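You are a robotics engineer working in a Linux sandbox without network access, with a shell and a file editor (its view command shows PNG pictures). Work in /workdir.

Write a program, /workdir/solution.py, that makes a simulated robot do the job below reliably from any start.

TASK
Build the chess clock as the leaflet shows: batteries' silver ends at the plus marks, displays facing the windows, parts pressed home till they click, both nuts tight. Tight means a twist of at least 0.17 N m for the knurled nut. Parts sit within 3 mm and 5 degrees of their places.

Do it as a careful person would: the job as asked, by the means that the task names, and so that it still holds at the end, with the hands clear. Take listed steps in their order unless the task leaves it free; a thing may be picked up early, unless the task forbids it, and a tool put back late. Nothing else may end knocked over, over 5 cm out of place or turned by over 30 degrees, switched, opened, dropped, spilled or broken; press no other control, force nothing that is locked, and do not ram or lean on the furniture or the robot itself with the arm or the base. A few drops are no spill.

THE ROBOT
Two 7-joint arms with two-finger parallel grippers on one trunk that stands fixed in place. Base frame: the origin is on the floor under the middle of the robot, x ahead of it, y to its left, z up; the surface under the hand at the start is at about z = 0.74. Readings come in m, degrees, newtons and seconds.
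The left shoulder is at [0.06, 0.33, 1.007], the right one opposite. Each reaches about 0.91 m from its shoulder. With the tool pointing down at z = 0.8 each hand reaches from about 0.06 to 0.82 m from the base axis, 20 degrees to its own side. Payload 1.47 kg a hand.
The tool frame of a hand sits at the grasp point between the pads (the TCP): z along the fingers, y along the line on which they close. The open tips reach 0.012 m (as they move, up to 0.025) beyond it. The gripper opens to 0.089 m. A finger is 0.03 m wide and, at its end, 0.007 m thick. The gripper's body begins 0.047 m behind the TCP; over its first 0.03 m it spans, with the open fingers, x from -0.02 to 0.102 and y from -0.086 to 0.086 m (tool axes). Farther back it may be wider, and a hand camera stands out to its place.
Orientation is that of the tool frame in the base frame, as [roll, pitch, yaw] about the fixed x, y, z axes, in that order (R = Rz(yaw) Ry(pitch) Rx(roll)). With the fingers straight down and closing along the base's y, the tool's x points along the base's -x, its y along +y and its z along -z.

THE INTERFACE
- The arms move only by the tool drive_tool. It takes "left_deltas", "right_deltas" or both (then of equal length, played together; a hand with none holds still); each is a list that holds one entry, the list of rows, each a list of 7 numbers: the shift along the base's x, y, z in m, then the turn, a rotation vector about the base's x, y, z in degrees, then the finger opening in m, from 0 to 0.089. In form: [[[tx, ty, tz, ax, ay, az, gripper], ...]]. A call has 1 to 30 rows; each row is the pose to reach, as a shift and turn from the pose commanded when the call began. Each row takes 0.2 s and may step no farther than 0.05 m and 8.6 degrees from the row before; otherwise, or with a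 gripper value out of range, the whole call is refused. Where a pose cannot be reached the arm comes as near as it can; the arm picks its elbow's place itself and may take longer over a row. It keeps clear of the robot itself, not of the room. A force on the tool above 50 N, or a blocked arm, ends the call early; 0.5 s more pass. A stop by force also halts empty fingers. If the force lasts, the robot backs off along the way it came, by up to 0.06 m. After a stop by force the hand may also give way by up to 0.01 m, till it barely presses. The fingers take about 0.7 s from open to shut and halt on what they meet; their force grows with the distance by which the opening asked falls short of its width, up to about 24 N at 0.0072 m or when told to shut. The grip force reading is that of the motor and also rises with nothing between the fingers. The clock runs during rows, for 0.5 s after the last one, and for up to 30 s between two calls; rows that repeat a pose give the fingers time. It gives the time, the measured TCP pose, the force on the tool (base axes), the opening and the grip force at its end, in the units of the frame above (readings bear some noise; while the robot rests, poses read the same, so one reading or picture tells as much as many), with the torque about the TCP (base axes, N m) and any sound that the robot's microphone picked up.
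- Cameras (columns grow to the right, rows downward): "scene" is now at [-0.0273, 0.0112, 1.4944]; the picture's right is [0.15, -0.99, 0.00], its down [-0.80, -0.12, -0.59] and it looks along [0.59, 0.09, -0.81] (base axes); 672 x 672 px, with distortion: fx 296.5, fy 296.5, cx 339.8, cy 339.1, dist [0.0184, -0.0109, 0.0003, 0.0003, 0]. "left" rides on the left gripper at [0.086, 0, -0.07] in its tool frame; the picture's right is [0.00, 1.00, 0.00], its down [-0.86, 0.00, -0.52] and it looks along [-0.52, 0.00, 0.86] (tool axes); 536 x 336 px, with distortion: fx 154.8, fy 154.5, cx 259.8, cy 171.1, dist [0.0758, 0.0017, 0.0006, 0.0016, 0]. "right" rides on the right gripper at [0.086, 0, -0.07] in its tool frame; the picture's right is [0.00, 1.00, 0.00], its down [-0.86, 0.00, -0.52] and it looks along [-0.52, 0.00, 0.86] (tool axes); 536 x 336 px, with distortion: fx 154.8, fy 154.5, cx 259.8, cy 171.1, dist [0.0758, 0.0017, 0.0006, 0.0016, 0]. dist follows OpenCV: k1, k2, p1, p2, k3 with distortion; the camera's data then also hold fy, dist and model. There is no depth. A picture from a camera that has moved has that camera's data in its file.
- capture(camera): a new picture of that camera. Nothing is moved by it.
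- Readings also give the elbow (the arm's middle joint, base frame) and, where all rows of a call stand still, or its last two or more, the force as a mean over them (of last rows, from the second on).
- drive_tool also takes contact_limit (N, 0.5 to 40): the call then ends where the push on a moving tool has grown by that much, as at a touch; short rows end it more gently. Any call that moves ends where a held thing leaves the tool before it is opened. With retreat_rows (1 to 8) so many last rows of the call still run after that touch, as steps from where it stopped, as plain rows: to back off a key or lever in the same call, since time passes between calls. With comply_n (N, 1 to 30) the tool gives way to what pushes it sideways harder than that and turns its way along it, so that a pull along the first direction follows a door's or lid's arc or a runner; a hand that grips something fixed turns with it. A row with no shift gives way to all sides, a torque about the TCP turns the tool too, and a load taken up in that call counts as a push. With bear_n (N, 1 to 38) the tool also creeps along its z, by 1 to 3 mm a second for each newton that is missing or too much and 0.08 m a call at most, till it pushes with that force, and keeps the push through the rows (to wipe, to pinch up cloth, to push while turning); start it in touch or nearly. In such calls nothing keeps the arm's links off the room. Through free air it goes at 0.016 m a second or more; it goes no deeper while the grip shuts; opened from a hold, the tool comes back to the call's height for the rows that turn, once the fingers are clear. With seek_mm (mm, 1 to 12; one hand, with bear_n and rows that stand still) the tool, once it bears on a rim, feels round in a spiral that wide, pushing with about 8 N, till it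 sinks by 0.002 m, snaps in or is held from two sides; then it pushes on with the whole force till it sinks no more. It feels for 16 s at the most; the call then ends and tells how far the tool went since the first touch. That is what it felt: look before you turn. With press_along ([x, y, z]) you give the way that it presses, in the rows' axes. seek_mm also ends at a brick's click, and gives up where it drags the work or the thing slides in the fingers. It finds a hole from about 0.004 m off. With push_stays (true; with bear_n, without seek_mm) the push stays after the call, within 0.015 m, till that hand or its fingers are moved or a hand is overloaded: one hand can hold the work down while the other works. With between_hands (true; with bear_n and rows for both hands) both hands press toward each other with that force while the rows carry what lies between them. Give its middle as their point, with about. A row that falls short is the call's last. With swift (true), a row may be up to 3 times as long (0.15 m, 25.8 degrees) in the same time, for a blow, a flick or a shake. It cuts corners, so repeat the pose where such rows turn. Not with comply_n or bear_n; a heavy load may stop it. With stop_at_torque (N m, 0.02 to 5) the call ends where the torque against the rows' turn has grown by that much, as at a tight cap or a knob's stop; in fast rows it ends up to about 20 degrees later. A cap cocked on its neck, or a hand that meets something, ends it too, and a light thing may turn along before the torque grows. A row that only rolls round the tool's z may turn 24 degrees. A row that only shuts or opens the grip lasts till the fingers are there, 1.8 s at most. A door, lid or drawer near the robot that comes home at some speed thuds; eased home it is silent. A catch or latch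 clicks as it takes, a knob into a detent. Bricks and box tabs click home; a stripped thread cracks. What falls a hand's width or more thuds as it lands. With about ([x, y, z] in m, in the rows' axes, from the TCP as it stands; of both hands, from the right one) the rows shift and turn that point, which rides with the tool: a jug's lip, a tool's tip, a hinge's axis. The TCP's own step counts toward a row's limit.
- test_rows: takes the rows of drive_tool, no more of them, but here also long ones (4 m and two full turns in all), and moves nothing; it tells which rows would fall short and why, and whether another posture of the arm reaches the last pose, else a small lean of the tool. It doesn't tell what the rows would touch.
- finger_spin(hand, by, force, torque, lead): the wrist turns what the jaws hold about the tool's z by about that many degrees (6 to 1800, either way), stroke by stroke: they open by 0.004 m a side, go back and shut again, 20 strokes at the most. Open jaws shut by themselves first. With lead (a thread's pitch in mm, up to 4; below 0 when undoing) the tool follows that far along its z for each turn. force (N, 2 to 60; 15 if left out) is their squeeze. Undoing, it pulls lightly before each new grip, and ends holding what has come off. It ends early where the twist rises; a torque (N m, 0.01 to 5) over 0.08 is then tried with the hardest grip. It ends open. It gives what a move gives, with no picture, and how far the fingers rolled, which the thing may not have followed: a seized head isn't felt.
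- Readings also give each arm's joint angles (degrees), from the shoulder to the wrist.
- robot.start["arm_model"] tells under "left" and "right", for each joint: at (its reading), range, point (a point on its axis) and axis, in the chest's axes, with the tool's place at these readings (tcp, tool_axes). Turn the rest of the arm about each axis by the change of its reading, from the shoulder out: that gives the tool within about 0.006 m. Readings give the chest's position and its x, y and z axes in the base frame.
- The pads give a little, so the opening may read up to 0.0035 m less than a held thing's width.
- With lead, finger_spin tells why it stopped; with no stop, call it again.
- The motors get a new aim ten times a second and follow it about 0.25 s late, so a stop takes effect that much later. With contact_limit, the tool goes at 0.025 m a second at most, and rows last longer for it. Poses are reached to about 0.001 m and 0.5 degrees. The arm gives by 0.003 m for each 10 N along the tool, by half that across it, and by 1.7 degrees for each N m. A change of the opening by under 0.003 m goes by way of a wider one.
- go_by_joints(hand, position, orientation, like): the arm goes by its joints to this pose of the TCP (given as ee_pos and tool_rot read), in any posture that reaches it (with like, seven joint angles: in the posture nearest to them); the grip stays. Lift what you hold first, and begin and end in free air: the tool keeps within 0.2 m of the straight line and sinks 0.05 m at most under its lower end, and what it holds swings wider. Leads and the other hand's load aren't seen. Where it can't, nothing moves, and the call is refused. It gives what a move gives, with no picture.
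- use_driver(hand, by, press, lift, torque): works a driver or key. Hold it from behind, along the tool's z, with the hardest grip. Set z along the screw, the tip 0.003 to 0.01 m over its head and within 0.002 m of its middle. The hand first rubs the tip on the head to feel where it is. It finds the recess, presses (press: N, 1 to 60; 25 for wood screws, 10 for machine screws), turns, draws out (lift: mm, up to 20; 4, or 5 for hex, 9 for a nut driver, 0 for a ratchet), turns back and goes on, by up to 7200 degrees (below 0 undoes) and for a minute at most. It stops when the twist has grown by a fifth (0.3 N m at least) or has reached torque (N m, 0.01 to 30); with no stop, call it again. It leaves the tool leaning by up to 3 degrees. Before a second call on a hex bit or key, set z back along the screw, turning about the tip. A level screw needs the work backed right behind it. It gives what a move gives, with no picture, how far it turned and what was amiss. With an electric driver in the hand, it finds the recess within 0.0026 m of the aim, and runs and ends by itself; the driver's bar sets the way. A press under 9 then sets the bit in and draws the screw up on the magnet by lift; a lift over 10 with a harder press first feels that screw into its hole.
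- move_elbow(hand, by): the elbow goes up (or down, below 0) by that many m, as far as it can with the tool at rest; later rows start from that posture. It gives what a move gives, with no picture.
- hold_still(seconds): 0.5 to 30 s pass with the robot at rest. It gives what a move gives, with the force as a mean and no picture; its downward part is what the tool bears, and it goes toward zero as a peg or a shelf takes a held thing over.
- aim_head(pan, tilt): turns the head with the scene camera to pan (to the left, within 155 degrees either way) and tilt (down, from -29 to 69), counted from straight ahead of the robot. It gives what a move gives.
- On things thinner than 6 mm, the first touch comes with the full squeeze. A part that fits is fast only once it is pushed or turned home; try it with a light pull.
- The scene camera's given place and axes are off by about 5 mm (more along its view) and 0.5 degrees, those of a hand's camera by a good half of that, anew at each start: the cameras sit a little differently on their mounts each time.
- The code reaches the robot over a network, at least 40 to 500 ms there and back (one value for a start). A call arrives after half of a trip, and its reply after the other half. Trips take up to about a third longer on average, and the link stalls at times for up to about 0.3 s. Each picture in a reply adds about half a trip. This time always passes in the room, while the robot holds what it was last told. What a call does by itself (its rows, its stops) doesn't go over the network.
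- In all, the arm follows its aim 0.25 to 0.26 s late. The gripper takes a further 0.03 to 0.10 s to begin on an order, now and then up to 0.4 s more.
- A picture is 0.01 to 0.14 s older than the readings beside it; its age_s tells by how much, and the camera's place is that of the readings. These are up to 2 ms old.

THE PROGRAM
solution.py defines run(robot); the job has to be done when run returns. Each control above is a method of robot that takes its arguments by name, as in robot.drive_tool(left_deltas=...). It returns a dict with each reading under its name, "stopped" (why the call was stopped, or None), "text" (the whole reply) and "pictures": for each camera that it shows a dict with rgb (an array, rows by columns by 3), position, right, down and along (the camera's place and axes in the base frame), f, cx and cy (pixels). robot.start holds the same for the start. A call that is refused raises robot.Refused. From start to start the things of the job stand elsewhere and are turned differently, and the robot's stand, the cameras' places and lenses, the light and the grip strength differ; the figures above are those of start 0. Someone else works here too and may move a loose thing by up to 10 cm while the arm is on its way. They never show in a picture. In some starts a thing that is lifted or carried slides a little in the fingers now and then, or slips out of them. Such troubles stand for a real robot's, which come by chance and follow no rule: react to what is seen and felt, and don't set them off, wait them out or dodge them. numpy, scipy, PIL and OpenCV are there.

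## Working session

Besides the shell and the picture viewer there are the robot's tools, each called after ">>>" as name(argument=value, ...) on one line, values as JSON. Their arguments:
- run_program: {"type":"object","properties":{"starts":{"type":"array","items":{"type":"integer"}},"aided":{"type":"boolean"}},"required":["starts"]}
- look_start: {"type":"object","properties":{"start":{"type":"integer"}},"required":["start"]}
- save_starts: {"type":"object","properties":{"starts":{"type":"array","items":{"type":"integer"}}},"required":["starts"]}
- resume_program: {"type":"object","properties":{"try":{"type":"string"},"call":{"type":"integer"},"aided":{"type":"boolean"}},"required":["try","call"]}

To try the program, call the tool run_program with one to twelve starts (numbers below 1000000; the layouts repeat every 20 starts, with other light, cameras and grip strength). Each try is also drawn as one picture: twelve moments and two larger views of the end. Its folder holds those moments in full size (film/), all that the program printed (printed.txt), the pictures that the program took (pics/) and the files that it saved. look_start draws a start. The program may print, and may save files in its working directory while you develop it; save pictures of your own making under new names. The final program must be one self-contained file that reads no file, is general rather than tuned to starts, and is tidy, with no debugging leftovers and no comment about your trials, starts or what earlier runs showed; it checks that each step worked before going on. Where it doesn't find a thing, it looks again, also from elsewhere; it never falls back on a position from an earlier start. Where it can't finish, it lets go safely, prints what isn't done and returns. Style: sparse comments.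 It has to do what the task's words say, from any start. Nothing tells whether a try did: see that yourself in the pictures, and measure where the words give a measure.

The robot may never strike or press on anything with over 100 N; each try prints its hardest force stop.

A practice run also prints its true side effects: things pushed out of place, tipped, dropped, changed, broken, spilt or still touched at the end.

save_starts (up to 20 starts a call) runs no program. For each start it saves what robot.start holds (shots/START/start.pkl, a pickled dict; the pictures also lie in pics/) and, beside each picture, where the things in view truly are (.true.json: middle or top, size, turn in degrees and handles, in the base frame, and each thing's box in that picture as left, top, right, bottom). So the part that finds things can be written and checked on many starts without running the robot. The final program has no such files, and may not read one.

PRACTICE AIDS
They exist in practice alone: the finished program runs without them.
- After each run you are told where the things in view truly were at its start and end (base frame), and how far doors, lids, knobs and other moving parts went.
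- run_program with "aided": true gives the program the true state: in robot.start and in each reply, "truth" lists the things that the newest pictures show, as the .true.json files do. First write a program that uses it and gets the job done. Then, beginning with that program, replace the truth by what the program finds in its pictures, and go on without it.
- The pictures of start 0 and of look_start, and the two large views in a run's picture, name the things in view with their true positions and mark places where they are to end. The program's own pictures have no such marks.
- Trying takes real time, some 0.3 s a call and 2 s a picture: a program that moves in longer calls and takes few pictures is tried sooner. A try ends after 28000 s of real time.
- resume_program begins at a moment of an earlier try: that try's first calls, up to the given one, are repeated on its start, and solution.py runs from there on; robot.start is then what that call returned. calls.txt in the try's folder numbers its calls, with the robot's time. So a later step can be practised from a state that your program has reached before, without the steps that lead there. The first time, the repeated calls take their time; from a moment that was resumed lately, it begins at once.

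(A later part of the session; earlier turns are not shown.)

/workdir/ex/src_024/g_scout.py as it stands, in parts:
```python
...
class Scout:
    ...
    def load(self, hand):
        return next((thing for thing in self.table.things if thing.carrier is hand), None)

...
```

```bash
cd /workdir; cat src/g_scout.py src/b_models.py
```

```text
# ---------------------------------------------------------------- looking around

CLEAR = 0.105


class Scout:
    """Moves the hands over the table and keeps track of what is on it."""

    def __init__(self, robot):
        self.rig, self.table = Rig(robot), Table()
        self.hands, self.board = self.rig.hands, self.table.board
        self.head_mount = np.zeros(6)
        self.board_views = []

    def load(self, hand):
        return next((thing for thing in self.table.things if thing.carrier is hand), None)

    def park(self, hand):
        rest = hand.radial(45 * hand.sign, 0.36, self.table.z + 0.26)
        if norm((hand.aim - rest)[:3, 3]) > 0.02:
            hand.travel(rest, self.table.z + 0.2)

    def bring(self, hand, goal, opening=None):
        """Takes the hand over everything on the table to the goal, with the other hand out of the way."""
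        self.park(self.other(hand))
        load = self.load(hand)
        hang = 0.025 if load is None else max(0.025, hand.pose[2, 3] - carry(load.pose, load.shape.corners)[:, 2].min())
        hand.travel(goal, self.table.z + CLEAR + hang, opening)

    def sneak(self, hand, goal, opening):
        """Like bring, but stopping at a touch once the fingers are among the things; tells whether the way was free."""
        self.bring(hand, shift(z=max(0, self.table.z + CLEAR + 0.025 - goal[2, 3])) @ goal, opening)
        return hand.approach(goal, np.inf)

    def other(self, hand):
        return self.hands[hand is self.hands[0]]

    def overview(self):
        for hand in self.hands:
            self.park(hand)
        return self.rig.look('scene', self.head_mount)

    def find_large(self, wanted):
        for pan, tilt in ((0, 52), (20, 58), (-20, 58)):
            self.rig.call('aim_head', pan=pan, tilt=tilt)
            view = self.overview()
            self.table.search(view, [0.55, 0], 0.66, [t for t in wanted if t.place is None], close=False)
            if all(thing.place is not None for thing in wanted):
                return view
        raise Trouble('not found: ' + ', '.join(t.name for t in wanted if t.place is None))

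    def calibrate(self, hand):
        """Finds how the hand's camera sits on its mount from views of the board; gives the board's pose."""
        centre = self.board.pose[:3, 3] + 0.03 * UP
        outward = np.radians(4) * unit(np.cross(centre - hand.shoulder, UP))
        ring = [(50, -12, 0.06), (100, 18, -0.06), (155, -12, -0.06), (205, 18, 0.06), (260, -12, 0.06), (310, 10, -0.06)]
        views, poses = [], []
        for bearing, lean, aside in ring:
            T = pose(centre, hand.azimuth(centre) + bearing, lean) @ DOWN @ shift(-0.035, aside, -0.105)
            for _ in range(10):
                goal = shift(z=max(0, self.table.z + CLEAR + 0.02 - T[2, 3])) @ T
                T = turned(T, outward, centre)
                if hand.reaches(goal):
                    self.bring(hand, goal, 0.0)
                    view = hand.look()
                    guess = self.table.locate(view, self.board, [self.board.pose], 0.04)[1]
                    result = fit([(BOARD, SAME)], guess, [(view, SAME, [])], np.array([0.01, 0.01, 0.01, 0.5, 0.5, 10]),
                                 (6, 5, 4, 3, 2))
                    _log('  view', round(result.support, 2), result.count, _d(result.pose))  #dbg
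                    if result.support > 0.65:
                        views.append(view)
                        poses.append(result.pose)
                    break
        if len(views) < 4:
            raise Trouble(f'the {hand.side} camera does not make out the board')
        design = np.vstack([np.hstack([np.eye(3), -view.camera[:3, :3]]) for view in views])
        solution = np.linalg.lstsq(design, np.concatenate([T[:3, 3] for T in poses]), rcond=None)[0]
        hand.mount[:3] += solution[3:]
        result = fit([(BOARD, SAME)], pose(solution[:3], yaw_of(poses[0])), [(view, SAME, []) for view in views],
                     np.array([0.01, 0.01, 0.01, 0, 0, 10]), (4, 3, 2, 2, 2, 2), [hand.mount])
        _log('calibrated', hand.side, round(result.support, 2), _d(result.pose), _d(twist(hand.mount)))  #dbg
        self.board_views += [(view, result.pose) for view in views]
        return result.pose

    def prepare(self):
        self.find_large([self.board])
        coarse = self.board.pose
        self.board.place = self.calibrate(self.hands[0])
        self.table.z = self.board.pose[2, 3]
        second = self.hands[1]
        second.bias += (self.board.pose - self.calibrate(second))[:3, 3]
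        second.aim = shift(*second.bias) @ second.aim
        view = self.overview()
        self.head_mount[:3] += (self.board.pose - coarse)[:3, 3] @ view.camera[:3, :3]
        fit([(BOARD, SAME)], self.board.pose, [(view, SAME, [])], np.zeros(6), mounts=[self.head_mount])
        _log('head', _d(twist(self.head_mount)))  #dbg
        self.table.chart(self.find_large([t for t in self.table.missing() if t.large]))
        for _ in self.sweep(self.board.middle, 0.5, 16):
            if not self.table.missing():
                break

    def look_over(self, spot, hand=None, height=CLEAR + 0.03):
        hand = hand or min(self.hands, key=lambda h: norm(spot - h.shoulder) + 0.15 * norm(spot - h.aim[:3, 3]))
        radius = np.clip(norm((spot - hand.shoulder)[:2]), 0.32, 0.9)
        for lean in range(0, 41, 5):
            goal = hand.radial(hand.azimuth(spot), radius, self.table.z, lean) @ shift(-0.03, 0, -0.17)
            goal[2, 3] = max(goal[2, 3], self.table.z + height)
            if hand.reaches(goal):
                break
        self.bring(hand, goal, 0.0)
        view = hand.look()
        self.table.update(view, spot, 0.12)
        return view

    def sweep(self, near, spread, looks):
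        """Looks at the table patch by patch, the likeliest first; yields each view and its patch's middle."""
        table, inland = self.table, self.table.inland(self.table.surface)
        promise = np.where(table.bare, 0.02, 1) * np.exp(-norm(table.surface - near) / spread) * (inland > 0.02)
        for _ in range(looks):
            for shape, T in table.bodies():
                local = carry(inv(T), table.surface)[:, :2]
                promise[((local > shape.low[:2] - 0.01) & (local < shape.high[:2] + 0.01)).all(1)] = 0
            spot = max(table.surface[inland > 0.04][::23], key=lambda s: promise @ (norm(table.surface - s) < 0.11))
            view = self.look_over(spot)
            _log('looked', spot[:2], 'missing', [t.name for t in table.missing()])  #dbg
            yield view, spot
            away = norm(table.surface - spot)
            seen = view.sees(table.surface, table.bodies()) & view.inside(view.pixels(table.surface), 15)
            promise *= np.where(seen & (away < 0.18), 0.05, np.where(away < 0.11, 0.5, 1))

    def survey(self, thing, spot):
        """Looks at the spot from three sides; gives the thing's pose if it lies there in any attitude."""
        hand, planner, views = min(self.hands, key=lambda h: norm(spot - h.shoulder)), Planner(self.table, thing), []
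        lowest = max(spot[2] + min(thing.shape.radius, 0.06) + 0.04, self.table.z + 0.06)
        for bearing in sorted((75, 180, 285), reverse=bool(hand.posture(hand.aim)[3] > 180)):
            for lean, rise in product((0, 15, 30), (0, 0.025, 0.05, 0.08)):
                goal = hand.radial(hand.azimuth(spot), max(0.25, norm((spot - hand.shoulder)[:2])), lowest + rise, lean)
                goal = goal @ pose(yaw=180 - bearing) @ shift(-0.025)
                if planner.cost(hand, shift(z=-0.01) @ goal, 0.0, 0.05) < 2.5:
                    if not self.sneak(hand, goal, 0.0):
                        hand.rise(0.02)
                    views.append(hand.look())
                    for neighbour in self.table.around(views[-1], spot, 0.1, 0.6):
                        self.table.track(views[-1], neighbour)
                    break
        return self.table.resolve(views, thing, spot) if len(views) > 1 else None

    def find(self, thing):
        """Looks for a thing that has been moved or has fallen."""
        table, near = self.table, thing.last_seen
        if not thing.fallen and thing.large:
            self.find_large([thing])
        elif not thing.fallen and near is not None:
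            self.look_over(near)
        elif thing.fallen:
            thing.place = self.survey(thing, np.array([*near[:2], table.z + 0.02]))
        if thing.place is not None:
            return
        table.chart(self.overview())
        tried = []
        for view, middle in self.sweep(self.board.middle if near is None else near, 0.12, 16):
            spots = table.surface[norm(table.surface - middle) < 0.18] + 0.008 * UP
            for spot in tried:
                spots = spots[norm(spots - spot) > 0.04]
            sign, spot = table.trace([view], thing, spots)
            _log('  trace', round(sign, 2), spot, _true(thing.name, spot, SAME))  #dbg
            if thing.place is None and sign > 0.08:
                thing.fallen, thing.place = True, self.survey(thing, spot)
                tried.append(spot)
            if thing.place is not None:
                return
        raise Defeat('it is nowhere to be seen')

    def follow_board(self, hand):
        """Measures the board's pose anew, from where the hand is if it can; gives the view that showed it."""
        view = hand.look()
        if self.table.track(view, self.board):
            return view
        for aside in (0, 0.08, -0.08):
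            view = self.look_over(self.board.middle + [0, aside, 0], hand, 0.22)
            if self.table.track(view, self.board, 0.11, 48):
                return view
        raise Trouble('the board is not where it was')

    def plus_side(self, y):
        """1 or -1: toward which end of the board's y this battery holder has its plus mark."""
        leads = []
        for view, T in self.board_views:
            ends = [view.brightness(carry(T, np.array([[13 + arm, y + 22 * side, 10.3] for arm in (-3, 3)]) * MM), [(BOARD, T)])
                    for side in SIDES]
            leads.append(ends[0] - ends[1])
        _log('plus', np.round(leads, 2))  #dbg
        return np.sign(np.nansum(leads))

    def orient_top(self, view, thing):
        """Tells from the corner holes which way round the top panel lies; False if the view doesn't show it."""
        sides = [view.brightness(carry(thing.pose, np.array([[x, 40 * side, 5.1] for x in (-87, 87)]) * MM),
                                 self.table.bodies(thing)) for side in SIDES]
        _log('corner holes', np.round(sides, 2))  #dbg
        if sides[1] < 0.7 * sides[0]:
            thing.place = thing.place @ pose(yaw=180)
        return min(sides) < 0.7 * max(sides)


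# ---------------------------------------------------------------- the kit
# Each origin is the middle of the underside. The board's x points from the windows to the studs.

SIDES = (1, -1)
STEMS = ((30, 0), (-30, 0), (0, 52), (0, -52))


def board_solids():
    yield box('green', 0, 0, 4, 10, 89.7, 183.7)
    yield box('black', 0, 24, 10, 18, 16, 16)
    yield box('hole', 0, 24, 18, 18.01, 8.6, 8.6)
    yield box('black', 0, -14, 10, 18, 18, 24)
    for x, y in STEMS:
        yield box('black', x, y, 10, 52, 10, 10)
        yield disc('white', x, y, 52, 74, 6.4)
    for s in SIDES:
        yield box('black', -30, 44 * s, 10, 18, 8, 38)
        yield box('hole', -30, 44 * s, 18, 18.01, 2.2, 32.6)
        yield box('hole', 6.3 * s, -14, 18, 18.01, 1.9, 19.2)
        yield box('black', 27.5, 42 * s, 10, 12, 8, 52)
        yield disc('steel', 40, 87 * s, 60, 74, 6)
        for e in SIDES:
            yield box('green', 38 * e, 85 * s, 10, 60, 13.7, 13.7)
            yield box('groove', 39 * e, 80.49 * s, 10, 60.01, 4.7, 5)
            yield box('groove', 33.24 * e, 86 * s, 10, 60.01, 4.5, 4.7)
            yield box('steel', 27.5, 42 * s + 26.8 * e, 23.9, 24, 11, 2)
            yield box('white', 13, 42 * s + 22 * e, 10, 10.2, 2.3, 8.5)
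            for x in (19.3, 35.7):
                yield box('groove', x, 42 * s + 17 * e, 10, 18, 1.2, 5.5)


def button_shape(colour, diameter):
    return Shape(disc(colour, 0, 0, 0, 13, diameter - 0.4), disc(colour, 0, 0, 13, 16, diameter - 4.5),
                 disc('hole', 0, 0, -0.01, 0, 6.8))


BOARD = Shape(*board_solids())
BUZZER = Shape(disc('black', 0, 0, 5.6, 16.3, 15), box('plug', 0, 0, 0, 5.6, 8, 8), disc('white', 0, 0, 16.3, 16.5, 2.6))
TIMER = Shape(box('blue', 0, 0, 8, 10, 24, 16), box('black', 0, 0, 10, 13.2, 12.4, 10),
              *(box('black', 0, 6.3 * s, 5.6, 8, 20, 2.4) for s in SIDES),
              *(box('brass', 0, 6.3 * s, 0, 5.6, 18.6, 1) for s in SIDES))
BATTERY = Shape(rod('blue', -25.2, 9.9, 7, 14), rod('steel', 9.9, 24.1, 7, 14), rod('steel', 24.1, 25.2, 7, 5))
DISPLAY = Shape(box('black', 0, 0, 6, 38, 52, 7), box('lcd', 0, -3.5, 10.5, 35, 48, 0.2),
                box('brass', 0, 0, 0, 6, 32, 1.6))
LONG_PANEL = Shape(box('wood', 0, 0, 0, 50, 163, 4))
SHORT_PANEL = Shape(box('wood', 0, 0, 0, 50, 69.6, 4))
WINDOW_PANEL = Shape(box('wood', 0, 0, 0, 13, 163, 4), box('wood', 0, 0, 37, 50, 163, 4),
                     box('wood', 0, 0, 13, 37, 42, 4), *(box('wood', 74.25 * s, 0, 13, 37, 14.5, 4) for s in SIDES))
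TOP_PANEL = Shape(box('wood', 0, 0, 0, 5, 194, 100), box('wood', 0, 0, 5, 19, 34, 14),
                  *(disc('hole', y, x, 5, 5.01, 9.1) for x, y in STEMS),
                  *(disc('hole', 87 * s, 40, 5, 5.01, 7.3) for s in SIDES))
NUT = Shape(disc('brass', 0, 0, 5, 13, 24.4), disc('brass', 0, 0, 0, 5, 15), disc('hole', 0, 0, 13, 13.01, 6.5))
RACK = Shape(box('rack', 0, -0.5, 0, 16, 190, 125))
STAND = Shape(box('rack', 0, 0, 0, 9, 160, 36))
TRAY = Shape(box('rack', 0, 0, 0, 6, 76, 70))


def tip_reach(opening):
    """How far the finger tips stand beyond the TCP."""
    return np.sqrt(0.055 ** 2 - (opening / 2 - 0.009) ** 2) - 0.030


@lru_cache(maxsize=None)
def _gripper(width):
    tip = tip_reach(width * MM) / MM
    solids = [box('white', 7, 0, -160, -47, 66, 106), box('black', 78, 0, -112, -74, 80, 36),
              box('black', -42, 0, -120, -80, 40, 50)]
    for s in SIDES:
        solids += [box('black', 0, s * (width / 2 + 3.6), tip - 43, tip, 30.6, 7.2),
                   box('black', 0, s * (width / 2 + 10.4), tip - 52, tip - 8, 18, 6.4),
                   box('black', 0, s * (width / 2 + 8), tip - 76, tip - 43, 30, 12),
                   box('black', 0, s * (width / 2 + 24), tip - 76, tip - 52, 18, 22),
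                   box('black', 0, s * (width / 2.6 + 43), tip - 100, tip - 62, 18, 22)]
    return Shape(*solids)


def gripper(opening):
    return _gripper(round(opening / MM))
```

```bash
cd /workdir; cat ev sl; ./ev 024 1005 | cut -c1-200 | head -30; ls keep/024 | head -20; python3 - <<'E'
import json,glob
xs=[]
for s in range(20):
    for f in glob.glob(f'shots/{s}/pics/*scene*.true.json'):
        d=json.load(open(f))
        d=d if isinstance(d,list) else d.get('things',d)
        for t in d:
            if 'board' in t['name']: print(s,t.get('centre'), end='; ')
E
```

```text
#!/bin/bash
# ev RUN START...: events
r=$1; shift
for s in $*; do echo "== $s"; grep -h "DROP\|TROUBLE\|FOUND\|HANDOVER\|SETDOWN\|Stopped\|DEFEAT\|Error\|RELAY\|taken${M:+\|$M}" keep/$r/${r}_start$s/log.txt | sed 's/  */ /g; s/board .*true/true/; s/\(\.[0-9][0-9][0-9]\)[0-9]*/\1/g; s/true-est/e/; s/\(HANDOVER [a-z ]*\).*/\1/; s/\(taken [0-9.]*\).*/\1/;s/\(PLAN [a-z ]*[0-9.]*\).*RELAY/\1 RELAY/' | cut -c1-110 | awk '{k=$0; sub(/^\[[0-9]*\]/,"",k); if (k!=p && k!=q) print; q=p; p=k}'; done
#!/bin/bash
# sl RUN START from to [width]: log slice
awk -v a=$3 -v b=$4 '{ if (match($0,/\[[0-9]+\]/)) n=substr($0,RSTART+1,RLENGTH-2)+0; if (n>=a && n<=b) print }' keep/$1/$1_start$2/log.txt | grep -v "${X:-track\|go_by_\|option\|orient}" | sed "s/the [a-z]* tool went since the first touch/went/; s/it sank and bears again, or is held from two sides/sank/; s/drive_ //; s/array//; s/  */ /g" | ./f ${5:-200}
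== 1005
[71] TROUBLE buzzer it is not between the fingers
[75] TROUBLE buzzer it is not where it was
[94] SETDOWN buzzer [ 0.515 -0.028 0.739] 8.537e-07 2.754
[153] TROUBLE timer it did not enter
[192] SETDOWN timer [0.547 0.059 0.739] 0.0 3.665
[210] FOUND timer [0.548 0.06 0.746] 0 
[341] TROUBLE display it has moved in the fingers
024_start1000
024_start1001
024_start1003
024_start1005
024_start1006
024_start1007
024_start1008
024_start1009
024_start1010
024_start1011
024_start1012
024_start1019
```

```bash
cd /workdir; X='go_by_\|option\|orient' ./sl 024 1005 135 175 190; ls shots/0 shots/0/pics; python3 - <<'E'
import json,glob
for s in range(20):
    for f in glob.glob(f'shots/{s}/**/*scene*.true.json',recursive=True):
        d=json.load(open(f))
        if s==0: print(str(d)[:600])
E
```

```text
[136] track board 0.85 907 0.05 0.29 0.01
[136] verify buzzer 0.93 85 0.5
[136] DONE buzzer board 634.84 -100.08 739.77 0.00 0.00 -0.16 
[136] PLAN timer 3.53 ('right', 0.032, ([ 0.48, -0.11, 0.77, 161.13, -0. , 0. ]), '6.50 0.00 30.99 -0.00 -180.00 -0.00') 
[139] track timer 1.0 216 0.22 -0.11 0.34
[145] between True 0.81 226 -0.49 -0.40 0.47
[146] gripped timer 0.016 [-0.1586 -0.465 0.1687] [0.3, -0.4, 0.6]
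[148] hold timer 0.67 141 [-2. -0.6 -0.2] [-0. 0.09 -0.02] 
[148] onward True 2.6 False
[150] track board 0.88 1166 -0.09 -0.23 0.05
[150] hold timer 0.56 187 [0.1 0.9 0.1] [ 0. 0.05 -0.01] 
 [153] r seek F[0.7, 0.2, 0.7] w0.016 went: [-0.0043, -0.0042, -0.0041] | r3: sank; the commanded pose is now the measured one
[153] seek 3.37 -2.94 0.83 0.30 1.09 0.03
The timer: it did not enter.
[153] TROUBLE timer it did not enter
[155] hold timer 0.53 170 [-0.2 1.1 0. ] [0. 0.06 0.01] 
[163] shown 0.74 314 -0.04 0.18 0.84 -0.07 -1.05 0.13 
[166] onward False 2.6 False
[169] track board 0.89 1129 -2.34 -3.97 -0.00 0.00 0.00 0.34
[169] hold timer 0.56 181 [0.4 1. 0.1] [ 0. 0.02 -0. ] 
 [171] r seek F[0.2, 0.1, -1.0] w0.016 went: [-0.0031, -0.0045, -0.0026] | r3: sank; the commanded pose is now the measured one
[171] seek 3.89 -2.92 1.86 0.73 0.94 0.50
The timer: it did not enter.
[171] TROUBLE timer it did not enter
[173] hold timer 0.47 182 [-0.1 1. 0. ] [0. 0.04 0. ] 
shots/0:
pics
start.pkl

shots/0/pics:
000_left.json
000_left.png
000_left.true.json
000_right.json
000_right.png
000_right.true.json
000_scene.json
000_scene.png
000_scene.true.json
{'time_s': 0.0, 'things': [{'name': 'window panel', 'centre': [0.575, 0.405, 0.769], 'size': [0.163, 0.004, 0.05], 'yaw': -106.0, 'tilt': 0, 'foot_top_z': [0.744, 0.794], 'box': [228, 296, 273, 320]}, {'name': 'long panel', 'centre': [0.623, 0.391, 0.769], 'size': [0.163, 0.004, 0.05], 'yaw': -106.0, 'tilt': 0, 'foot_top_z': [0.744, 0.794], 'box': [238, 285, 282, 309]}, {'name': 'short panel', 'centre': [0.541, 0.469, 0.769], 'size': [0.07, 0.004, 0.05], 'yaw': -106.0, 'tilt': 0, 'foot_top_z': [0.744, 0.794], 'box': [218, 305, 239, 320]}, {'name': 'short panel', 'centre': [0.512, 0.369, 0.769]
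```

```bash
cd /workdir; python3 - <<'E'
import json,glob
for s in range(20):
    d=json.load(open(f'shots/{s}/pics/000_scene.true.json'))
    print(s,[t['centre'][:2] for t in d['things'] if 'board' in t['name'] or 'base' in t['name']], end='; ')
E
cat ex/ed.py; cat src/f_plan.py
```

```text
0 []; 1 []; 2 []; 3 []; 4 []; 5 []; 6 []; 7 []; 8 []; 9 []; 10 []; 11 []; 12 []; 13 []; 14 []; 15 []; 16 []; 17 []; 18 []; 19 []; def sub(f,a,b):
    p='/workdir/src/'+next(x for x in __import__('os').listdir('/workdir/src') if x.startswith(f+'_'));s=open(p).read()
    assert s.count(a)==1,(f,s.count(a),a[:70]);open(p,'w').write(s.replace(a,b))
def between(f,a,z,b):
    p='/workdir/src/'+next(x for x in __import__('os').listdir('/workdir/src') if x.startswith(f+'_'));s=open(p).read()
    assert s.count(a)==1,(f,s.count(a),a[:70]);i=s.index(a);j=s.index(z,i+1);open(p,'w').write(s[:i]+b+s[j:])
# ---------------------------------------------------------------- choosing how to hold a part

HULL = np.array([[117, 18, -58], [117, -18, -58], [-62, 25, -80], [-62, -25, -80], [0, 68, -45], [0, -68, -45]]) * MM
CAMERA = np.array([0.086, 0, -0.07])
RELEASE = 0.004
TOUCHING, CRAMPED, AWKWARD, HOPELESS = 6, 9, 12, 90     # costs


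@dataclass
class Grasp:
    cost: float
    hand: Hand = None
    tool: np.ndarray = None     # the tool's pose in the part's frame while it grips
    held: np.ndarray = None     # the part's pose in the tool's frame once it is lifted
    width: float = 0
    opening: float = 0


def equivalents(symmetry):
    return [pose(yaw=yaw) for yaw in range(0, 360, symmetry or 15)]


def holding(kind, offset, lean):
    """The tool's pose in the part's frame; leaning fingers hold it near their lower corner."""
    aside, slope = 7 * np.sign(lean), np.radians(abs(lean))
    bite = min(kind.bite, (kind.pinch - kind.floor - 8 * np.sin(slope)) / np.cos(slope))
    back = tip_reach(kind.width * MM) - bite * MM
    return pose([offset * MM, 0, kind.pinch * MM], pitch=lean) @ shift(-aside * MM, 0, back) @ DOWN


@lru_cache(maxsize=None)
def usual_holds(kind):
    """The part's poses in the tool's frame when it is held straight, ever nearer to the finger tips."""
    return [inv(pose([0, 0, lift * MM], yaw) @ holding(kind, offset, 0)) for lift in (0, 2, 4)[:1 + 2 * (kind.bite > 3)]
            for offset in kind.offsets for yaw in range(0, 360, 180 if kind.symmetry else 45)]


def finger_tips(tool, width):
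    return carry(tool, lattice([-0.015, 0.015], [-width / 2 - 0.008, width / 2 + 0.008], [tip_reach(width)]))


def pinches(kind, source):
    """All ways to pinch a part from above as it lies: cost, the tool's pose in the part's frame, and width."""
    down = -source[2, :3]
    axes = [UP] + [pose(yaw=yaw)[:3, 0] for yaw in range(0, 180, 90 if kind.symmetry else 30)]
    for axis, lean in product([a for a in axes if abs(a @ down) < 0.7], (0, 15, -15, 30, -30)):
        frame, across = np.eye(4), unit(np.cross(axis, down))
        frame[:3, :3] = np.stack([across, axis, np.cross(across, axis)], 1) @ pose(pitch=lean)[:3, :3]
        x, y, z = carry(inv(frame), kind.shape.points).T
        depths = z.min() + np.array([3, 4, 5, 6, 8, 10, 12, 14, 17, 20]) * MM
        for centre, tip in product(np.linspace(x.min() - 0.012, x.max() + 0.012, 25), depths):
            inset = np.minimum(0.015 - np.abs(x - centre), tip - z)
            if inset.max() < 2 * MM:
                continue
            low, high = y[inset > -0.9 * MM].min(), y[inset > -0.9 * MM].max()
            overlap = min(inset[y < low + 0.05 * MM].max(), inset[y > high - 0.05 * MM].max(), 7 * MM)
            if overlap > 2 * MM and 0.003 < high - low < 0.075:
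                cost = 0.016 / overlap + abs(lean) / 8 + 6 * abs(axis @ down) + 40 * abs(centre - x.mean())
                tool = frame @ shift(centre, (low + high) / 2, tip - tip_reach(high - low))
                yield from ((cost, tool @ turn, high - low) for turn in equivalents(180))


class Planner:
    def __init__(self, table, thing):
        self.table, self.kind, self.bodies = table, thing.kind, table.bodies(thing)
        self.width, self.symmetry, self.tried = self.kind.width * MM, thing.symmetry, thing.tried
        self.settles = thing.name != 'timer'
        self.points = np.concatenate([carry(T, shape.points) for shape, T in self.bodies])

    def cost(self, hand, T, opening, rise):
        """How awkward it is to come down to this pose from that far above."""
        hull = carry(T, HULL)
        if T[2, 2] > -0.65 or hull[:, 2].min() < self.table.z + 0.008:
            return np.inf
        if not (hand.reaches(T) and hand.reaches(shift(z=rise) @ T)):
            return np.inf
        gap = gripper(opening).distance(carry(inv(T), self.points))
        hull = hull[:, None, :2] - self.table.walls[:, :2] - [0.3, 0] * (hull[:, None, 2:] - self.table.z)
        beyond = hull[..., 0][np.abs(hull[..., 1]) < 0.02].max(initial=-1)
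        repeats = sum(norm((T - U)[:3, 3]) < 0.006 and np.abs(T - U).max() < 0.2 for U in self.tried)
        return (max(0, 1 - gap / 0.008) ** 2 * 3 + max(0, -gap) * 5000 + max(0, beyond + 0.02) * 150 + 4 * repeats
                + ((hand.posture(T)[3] - 180) / 150) ** 4 / 2)

    def placing(self, hand, held, width, seats):
        """The cost and pose of the best of these equally good seats."""
        lowest, options = finger_tips(inv(held), width)[:, 2].min() / MM, [(np.inf, seats[0])]
        for short, seat in product({0, self.kind.short}, seats):
            if lowest + short > self.kind.floor - 2:
                tool = shift(z=short * MM) @ seat @ inv(held)
                options.append((short / 3 + self.cost(hand, tool, width + RELEASE, 0.09), seat))
        return min(options, key=first)

    def picking(self, hand, source, tool):
        """A part that is barely in reach is gripped askew; most parts settle between the pads as they lift."""
        options = [Grasp(np.inf)]
        for turn in equivalents(self.symmetry):
            for askew in (0, 3, -3, 6, -6, 9, -9):
                gripping = turn @ turned(tool, [np.radians(askew), 0, 0], UP * self.kind.pinch * MM)
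                eye = carry(source @ gripping, CAMERA)
                blind = cast(self.bodies, eye, carry(source, [UP * self.kind.pinch * MM]) - eye)[0][0] < 1
                for play in (0.016, 0.008):
                    opening = self.width + play
                    cost = self.cost(hand, source @ gripping, opening, 0.1) + 0.008 / play + 2 * blind
                    cost += abs(askew) * (0.5 if self.settles else 2)
                    options.append(Grasp(cost, hand, gripping, inv(tool), self.width, opening))
                if np.isfinite(options[-1].cost):
                    break
        return min(options, key=lambda grasp: grasp.cost)

    def best(self, hands, source, seats, leans=(0, 8, -8, 16, -16, 26, -26, 36, -36)):
        """The best grasp for a part that stands upright."""
        best = Grasp(np.inf)
        turns = equivalents(180 if self.kind.symmetry == 360 else 360)
        for lean, hand, offset, turn in product(leans, hands, self.kind.offsets, turns):
            tool = turn @ holding(self.kind, offset, lean)
            cost = abs(lean) / 6 + abs(offset) / 30
            if cost < best.cost:
                cost += self.placing(hand, inv(tool), self.width, seats)[0]
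            if cost < best.cost:
                grasp = self.picking(hand, source, tool)
                grasp.cost += cost + norm(source[:3, 3] - hand.shoulder)
                best = min(best, grasp, key=lambda g: g.cost)
        return best

    def free_holds(self, held, width):
        """The usual holds, deepest first, that are left to the other hand while one holds the part like this."""
        points, holds = gripper(width).points[::3], usual_holds(self.kind)
        for part, margin in ((points[:, 2] > 0, 0.0015), (points[:, 2] < -0.02, 0.007)):
            near = carry(inv(held), points[part])
            holds = [T for T in holds if gripper(self.width).distance(carry(T, near)) > margin]
        return holds

    def rescue(self, hands, source, seats):
        """The best grasp for a part in any attitude: to fit it, else to hand it over, else to get it clear."""
        best = Grasp(np.inf)
        for cost, tool, width in sorted(pinches(self.kind, source), key=first):
            if cost > best.cost:
                break
            T, tips = source @ tool, finger_tips(source @ tool, width)
            if tips[:, 2].min() < self.table.z + 0.0007:
                continue
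            for hand, other in (hands, hands[::-1]):
                onward = self.placing(hand, inv(tool), width, seats[::1 + len(seats) // 6])[0]
                if onward > AWKWARD and cost + AWKWARD < best.cost:
                    holds = self.free_holds(inv(tool), width)[:4]
                    handed = min((self.placing(other, held, self.width, seats[:2])[0] for held in holds), default=np.inf)
                    onward = AWKWARD + (min(handed, 6) if holds else AWKWARD)
                if cost + onward < best.cost and cast(self.bodies, T[:3, 3], tips - T[:3, 3])[0].min() > 1.02:
                    for play in (0.012, 0.006):
                        total = cost + onward + 2 * self.cost(hand, T, width + play + 0.002, 0.08) + 0.008 / play
                        best = min(best, Grasp(total, hand, tool, inv(tool), width, width + play), key=lambda g: g.cost)
        return best

    def slides(self, source, way):
        """The moves that are open to a part in this direction, each with a cost for how hemmed in it then is."""
        shape = self.kind.shape
        outline = carry(source, shape.points[::3]) + 0.001 * UP
        obstacles = self.points[self.points[:, 2] > max(outline[:, 2].min(), self.table.z) + 0.0015]
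        for move in np.outer(np.linspace(0.005, 0.1, 20), way):
            overlap = -min(s.distance(carry(inv(T), outline + move)) for s, T in self.bodies)
            if overlap > 0.0012 or self.table.inland(outline + move).min() < 0.02:
                return
            near = carry(inv(source), obstacles - move)
            yield np.sqrt(((near > shape.low - 0.02) & (near < shape.high + 0.02)).all(1).sum()) + 30 * norm(move), move

    def shoves(self, hands, source):
        """Pushes with shut fingers that move a hemmed-in part: cost, hand, the tool's first pose, and the move."""
        outline, middle = carry(source, self.kind.shape.points), carry(source, self.kind.shape.middle)
        bottom, level = max(outline[:, 2].min(), self.table.z), source[:, np.abs(source[2, :3]).argmin()]
        heights = (0.0012, 0.0092)[:1 + int(outline[:, 2].max() > bottom + 0.012)]
        for yaw in np.degrees(np.arctan2(level[1], level[0])) + np.arange(0, 360, 30):
            way = pose(yaw=yaw)[:3, 0]
            behind = middle + way * (((outline - middle) @ way).min() - 0.01)
            slides = list(self.slides(source, way))[1::3]
            for hand, turn, aside, height in product(hands * bool(slides), (90, -90), (0, 0.01, -0.01), heights):
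                T = pose([*behind[:2], bottom + height + tip_reach(0)], yaw + turn) @ shift(aside) @ DOWN
                effort = 0
                for cost, move in [(np.inf, 0 * way)] + slides:
                    effort = max(effort, self.cost(hand, shift(*move) @ T, 0, 0.08))
                    if effort > TOUCHING:
                        break
                    yield cost + effort + 100 * (abs(aside) + height), hand, T, move
```

```bash
cd /workdir; for d in keep/018/* keep/024/*; do echo -n "$(basename $d): "; grep -h "calibrated left" $d/log.txt | awk '{print $5,$6}'; done | tr '\n' ';'; cat ex/lay.py
```

```text
018_start20: 484.92 99.57;018_start21: 485.17 -100.31;018_start22: 635.26 49.72;018_start28: 534.52 -49.83;018_start33: 634.89 49.86;018_start34: 534.94 -0.37;018_start35: 484.77 -50.21;018_start36: 584.83 49.89;018_start37: 585.05 -50.35;018_start38: 534.69 -99.90;018_start43: 535.07 49.95;018_start44: 535.40 99.75;024_start1000: 485.31 100.00;024_start1001: 485.39 -100.02;024_start1003: 535.23 50.06;024_start1005: 635.10 -100.23;024_start1006: 635.24 49.54;024_start1007: 585.00 -50.29;024_start1008: 534.88 -50.08;024_start1009: 635.16 50.18;024_start1010: 534.81 49.47;024_start1011: 485.81 -50.47;024_start1012: 634.79 -0.07;024_start1019: 634.93 -49.80;"""offline layouts from truth"""
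import sys,io,contextlib,json,glob,pickle,os;sys.path[:0]=['/workdir','/workdir/ex']
import numpy as np,tl
exec(tl.src());np.set_printoptions(precision=2,suppress=True,linewidth=200)
class R: pass
def layout(s):
    r=R();r.start=tl.start(s);job=Job(r);tb=job.table
    v=View(r.start['pictures']['scene'],np.zeros(6),[(gripper(h.read('width')),h.pose) for h in job.hands])
    tr=[]
    for f in glob.glob(f'/workdir/shots/{s}/pics/*.true.json'):
        d=json.load(open(f))
        for t in d.get('things',d):
            if not any(t['centre']==u['centre'] for u in tr):tr.append(t)
    def P(t,z=None):return pose([*t['centre'][:2],t['foot_top_z'][0] if z is None else z],t['yaw'])
    def by(n):return [t for t in tr if n in t['name']]
    def th(n):return [t for t in tb.things if t.name==n]
    w,l=by('window')[0],by('long panel')[0];T=P(w,.74)
    if (inv(T)@P(l))[1,3]<0:T=T@pose(yaw=180)
    th('rack')[0].place=T
    d=by('display');th('stand')[0].place=pose([*np.mean([x['centre'][:2] for x in d],0),.74],d[0]['yaw']) if len(d)==2 else None
    for n,m in [('top panel','top panel'),('timer','timer'),('buzzer','buzzer'),('battery','battery'),('nut','nut')]:
        for a,b in zip(th(n),by(m)):a.place=P(b)
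    for a,b in zip(th('white button')+th('black button'),by('large')):a.place=P(b)
    for a,b in zip(th('red button')+th('yellow button'),by('small')):a.place=P(b)
    with contextlib.redirect_stdout(io.StringIO()):
        tb.search(v,[.55,0],.66,[tb.board],close=False)
        if tb.board.place is None:return None
        x,y=tb.board.pose[:2,3];tb.board.place=pose([.485+round((x-.485)/.05)*.05,round(y/.05)*.05,.74])
        d=f'/workdir/keep/009/009_start{s}'
        if os.path.exists(d):v=tl.views(globals(),tl.record(d),'scene',np.zeros(6))[0]
        tb.chart(v)
    job.view=v
    return job
if __name__=='__main__':
    import time
    for s in map(int,sys.argv[1:]):
        job=layout(s)
        if job is None:print(s,'no board');continue
        tb=job.table;out=[];t0=time.time()
        for name,at,yaw in STEPS:
            t=next(t for t in tb.things if t.name==name and t.carrier is not tb.board);seat=pose(np.array(at)*MM,yaw)
            if t.pose is not None:
                for seat in [seat]+[seat@pose(yaw=180)]*(name=='battery'):
                    pl=Planner(tb,t);seats=job.seats(t,seat);g=pl.best(job.hands,t.pose,seats,**dict(leans=(0,)) if name=='nut' else {})
                    if g.hand is None:out.append(f'{name[:5]}:inf');continue
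                    pc=pl.placing(g.hand,g.held,g.width,seats)[0];ask=np.degrees(np.arcsin(abs(g.tool[2,1])))
                    if g.cost>(5.5 if name=='battery' else 6.5) or ask>1:out.append(f'{name[:5]}:{g.cost:.0f}(p{pc:.0f} l{tilt_of(g.held@DOWN):.0f} a{ask:.0f})')
            t.put(tb.board,seat)
        print(s,tb.board.pose[:2,3],f'{time.time()-t0:.0f}s',' '.join(out),flush=True)
```

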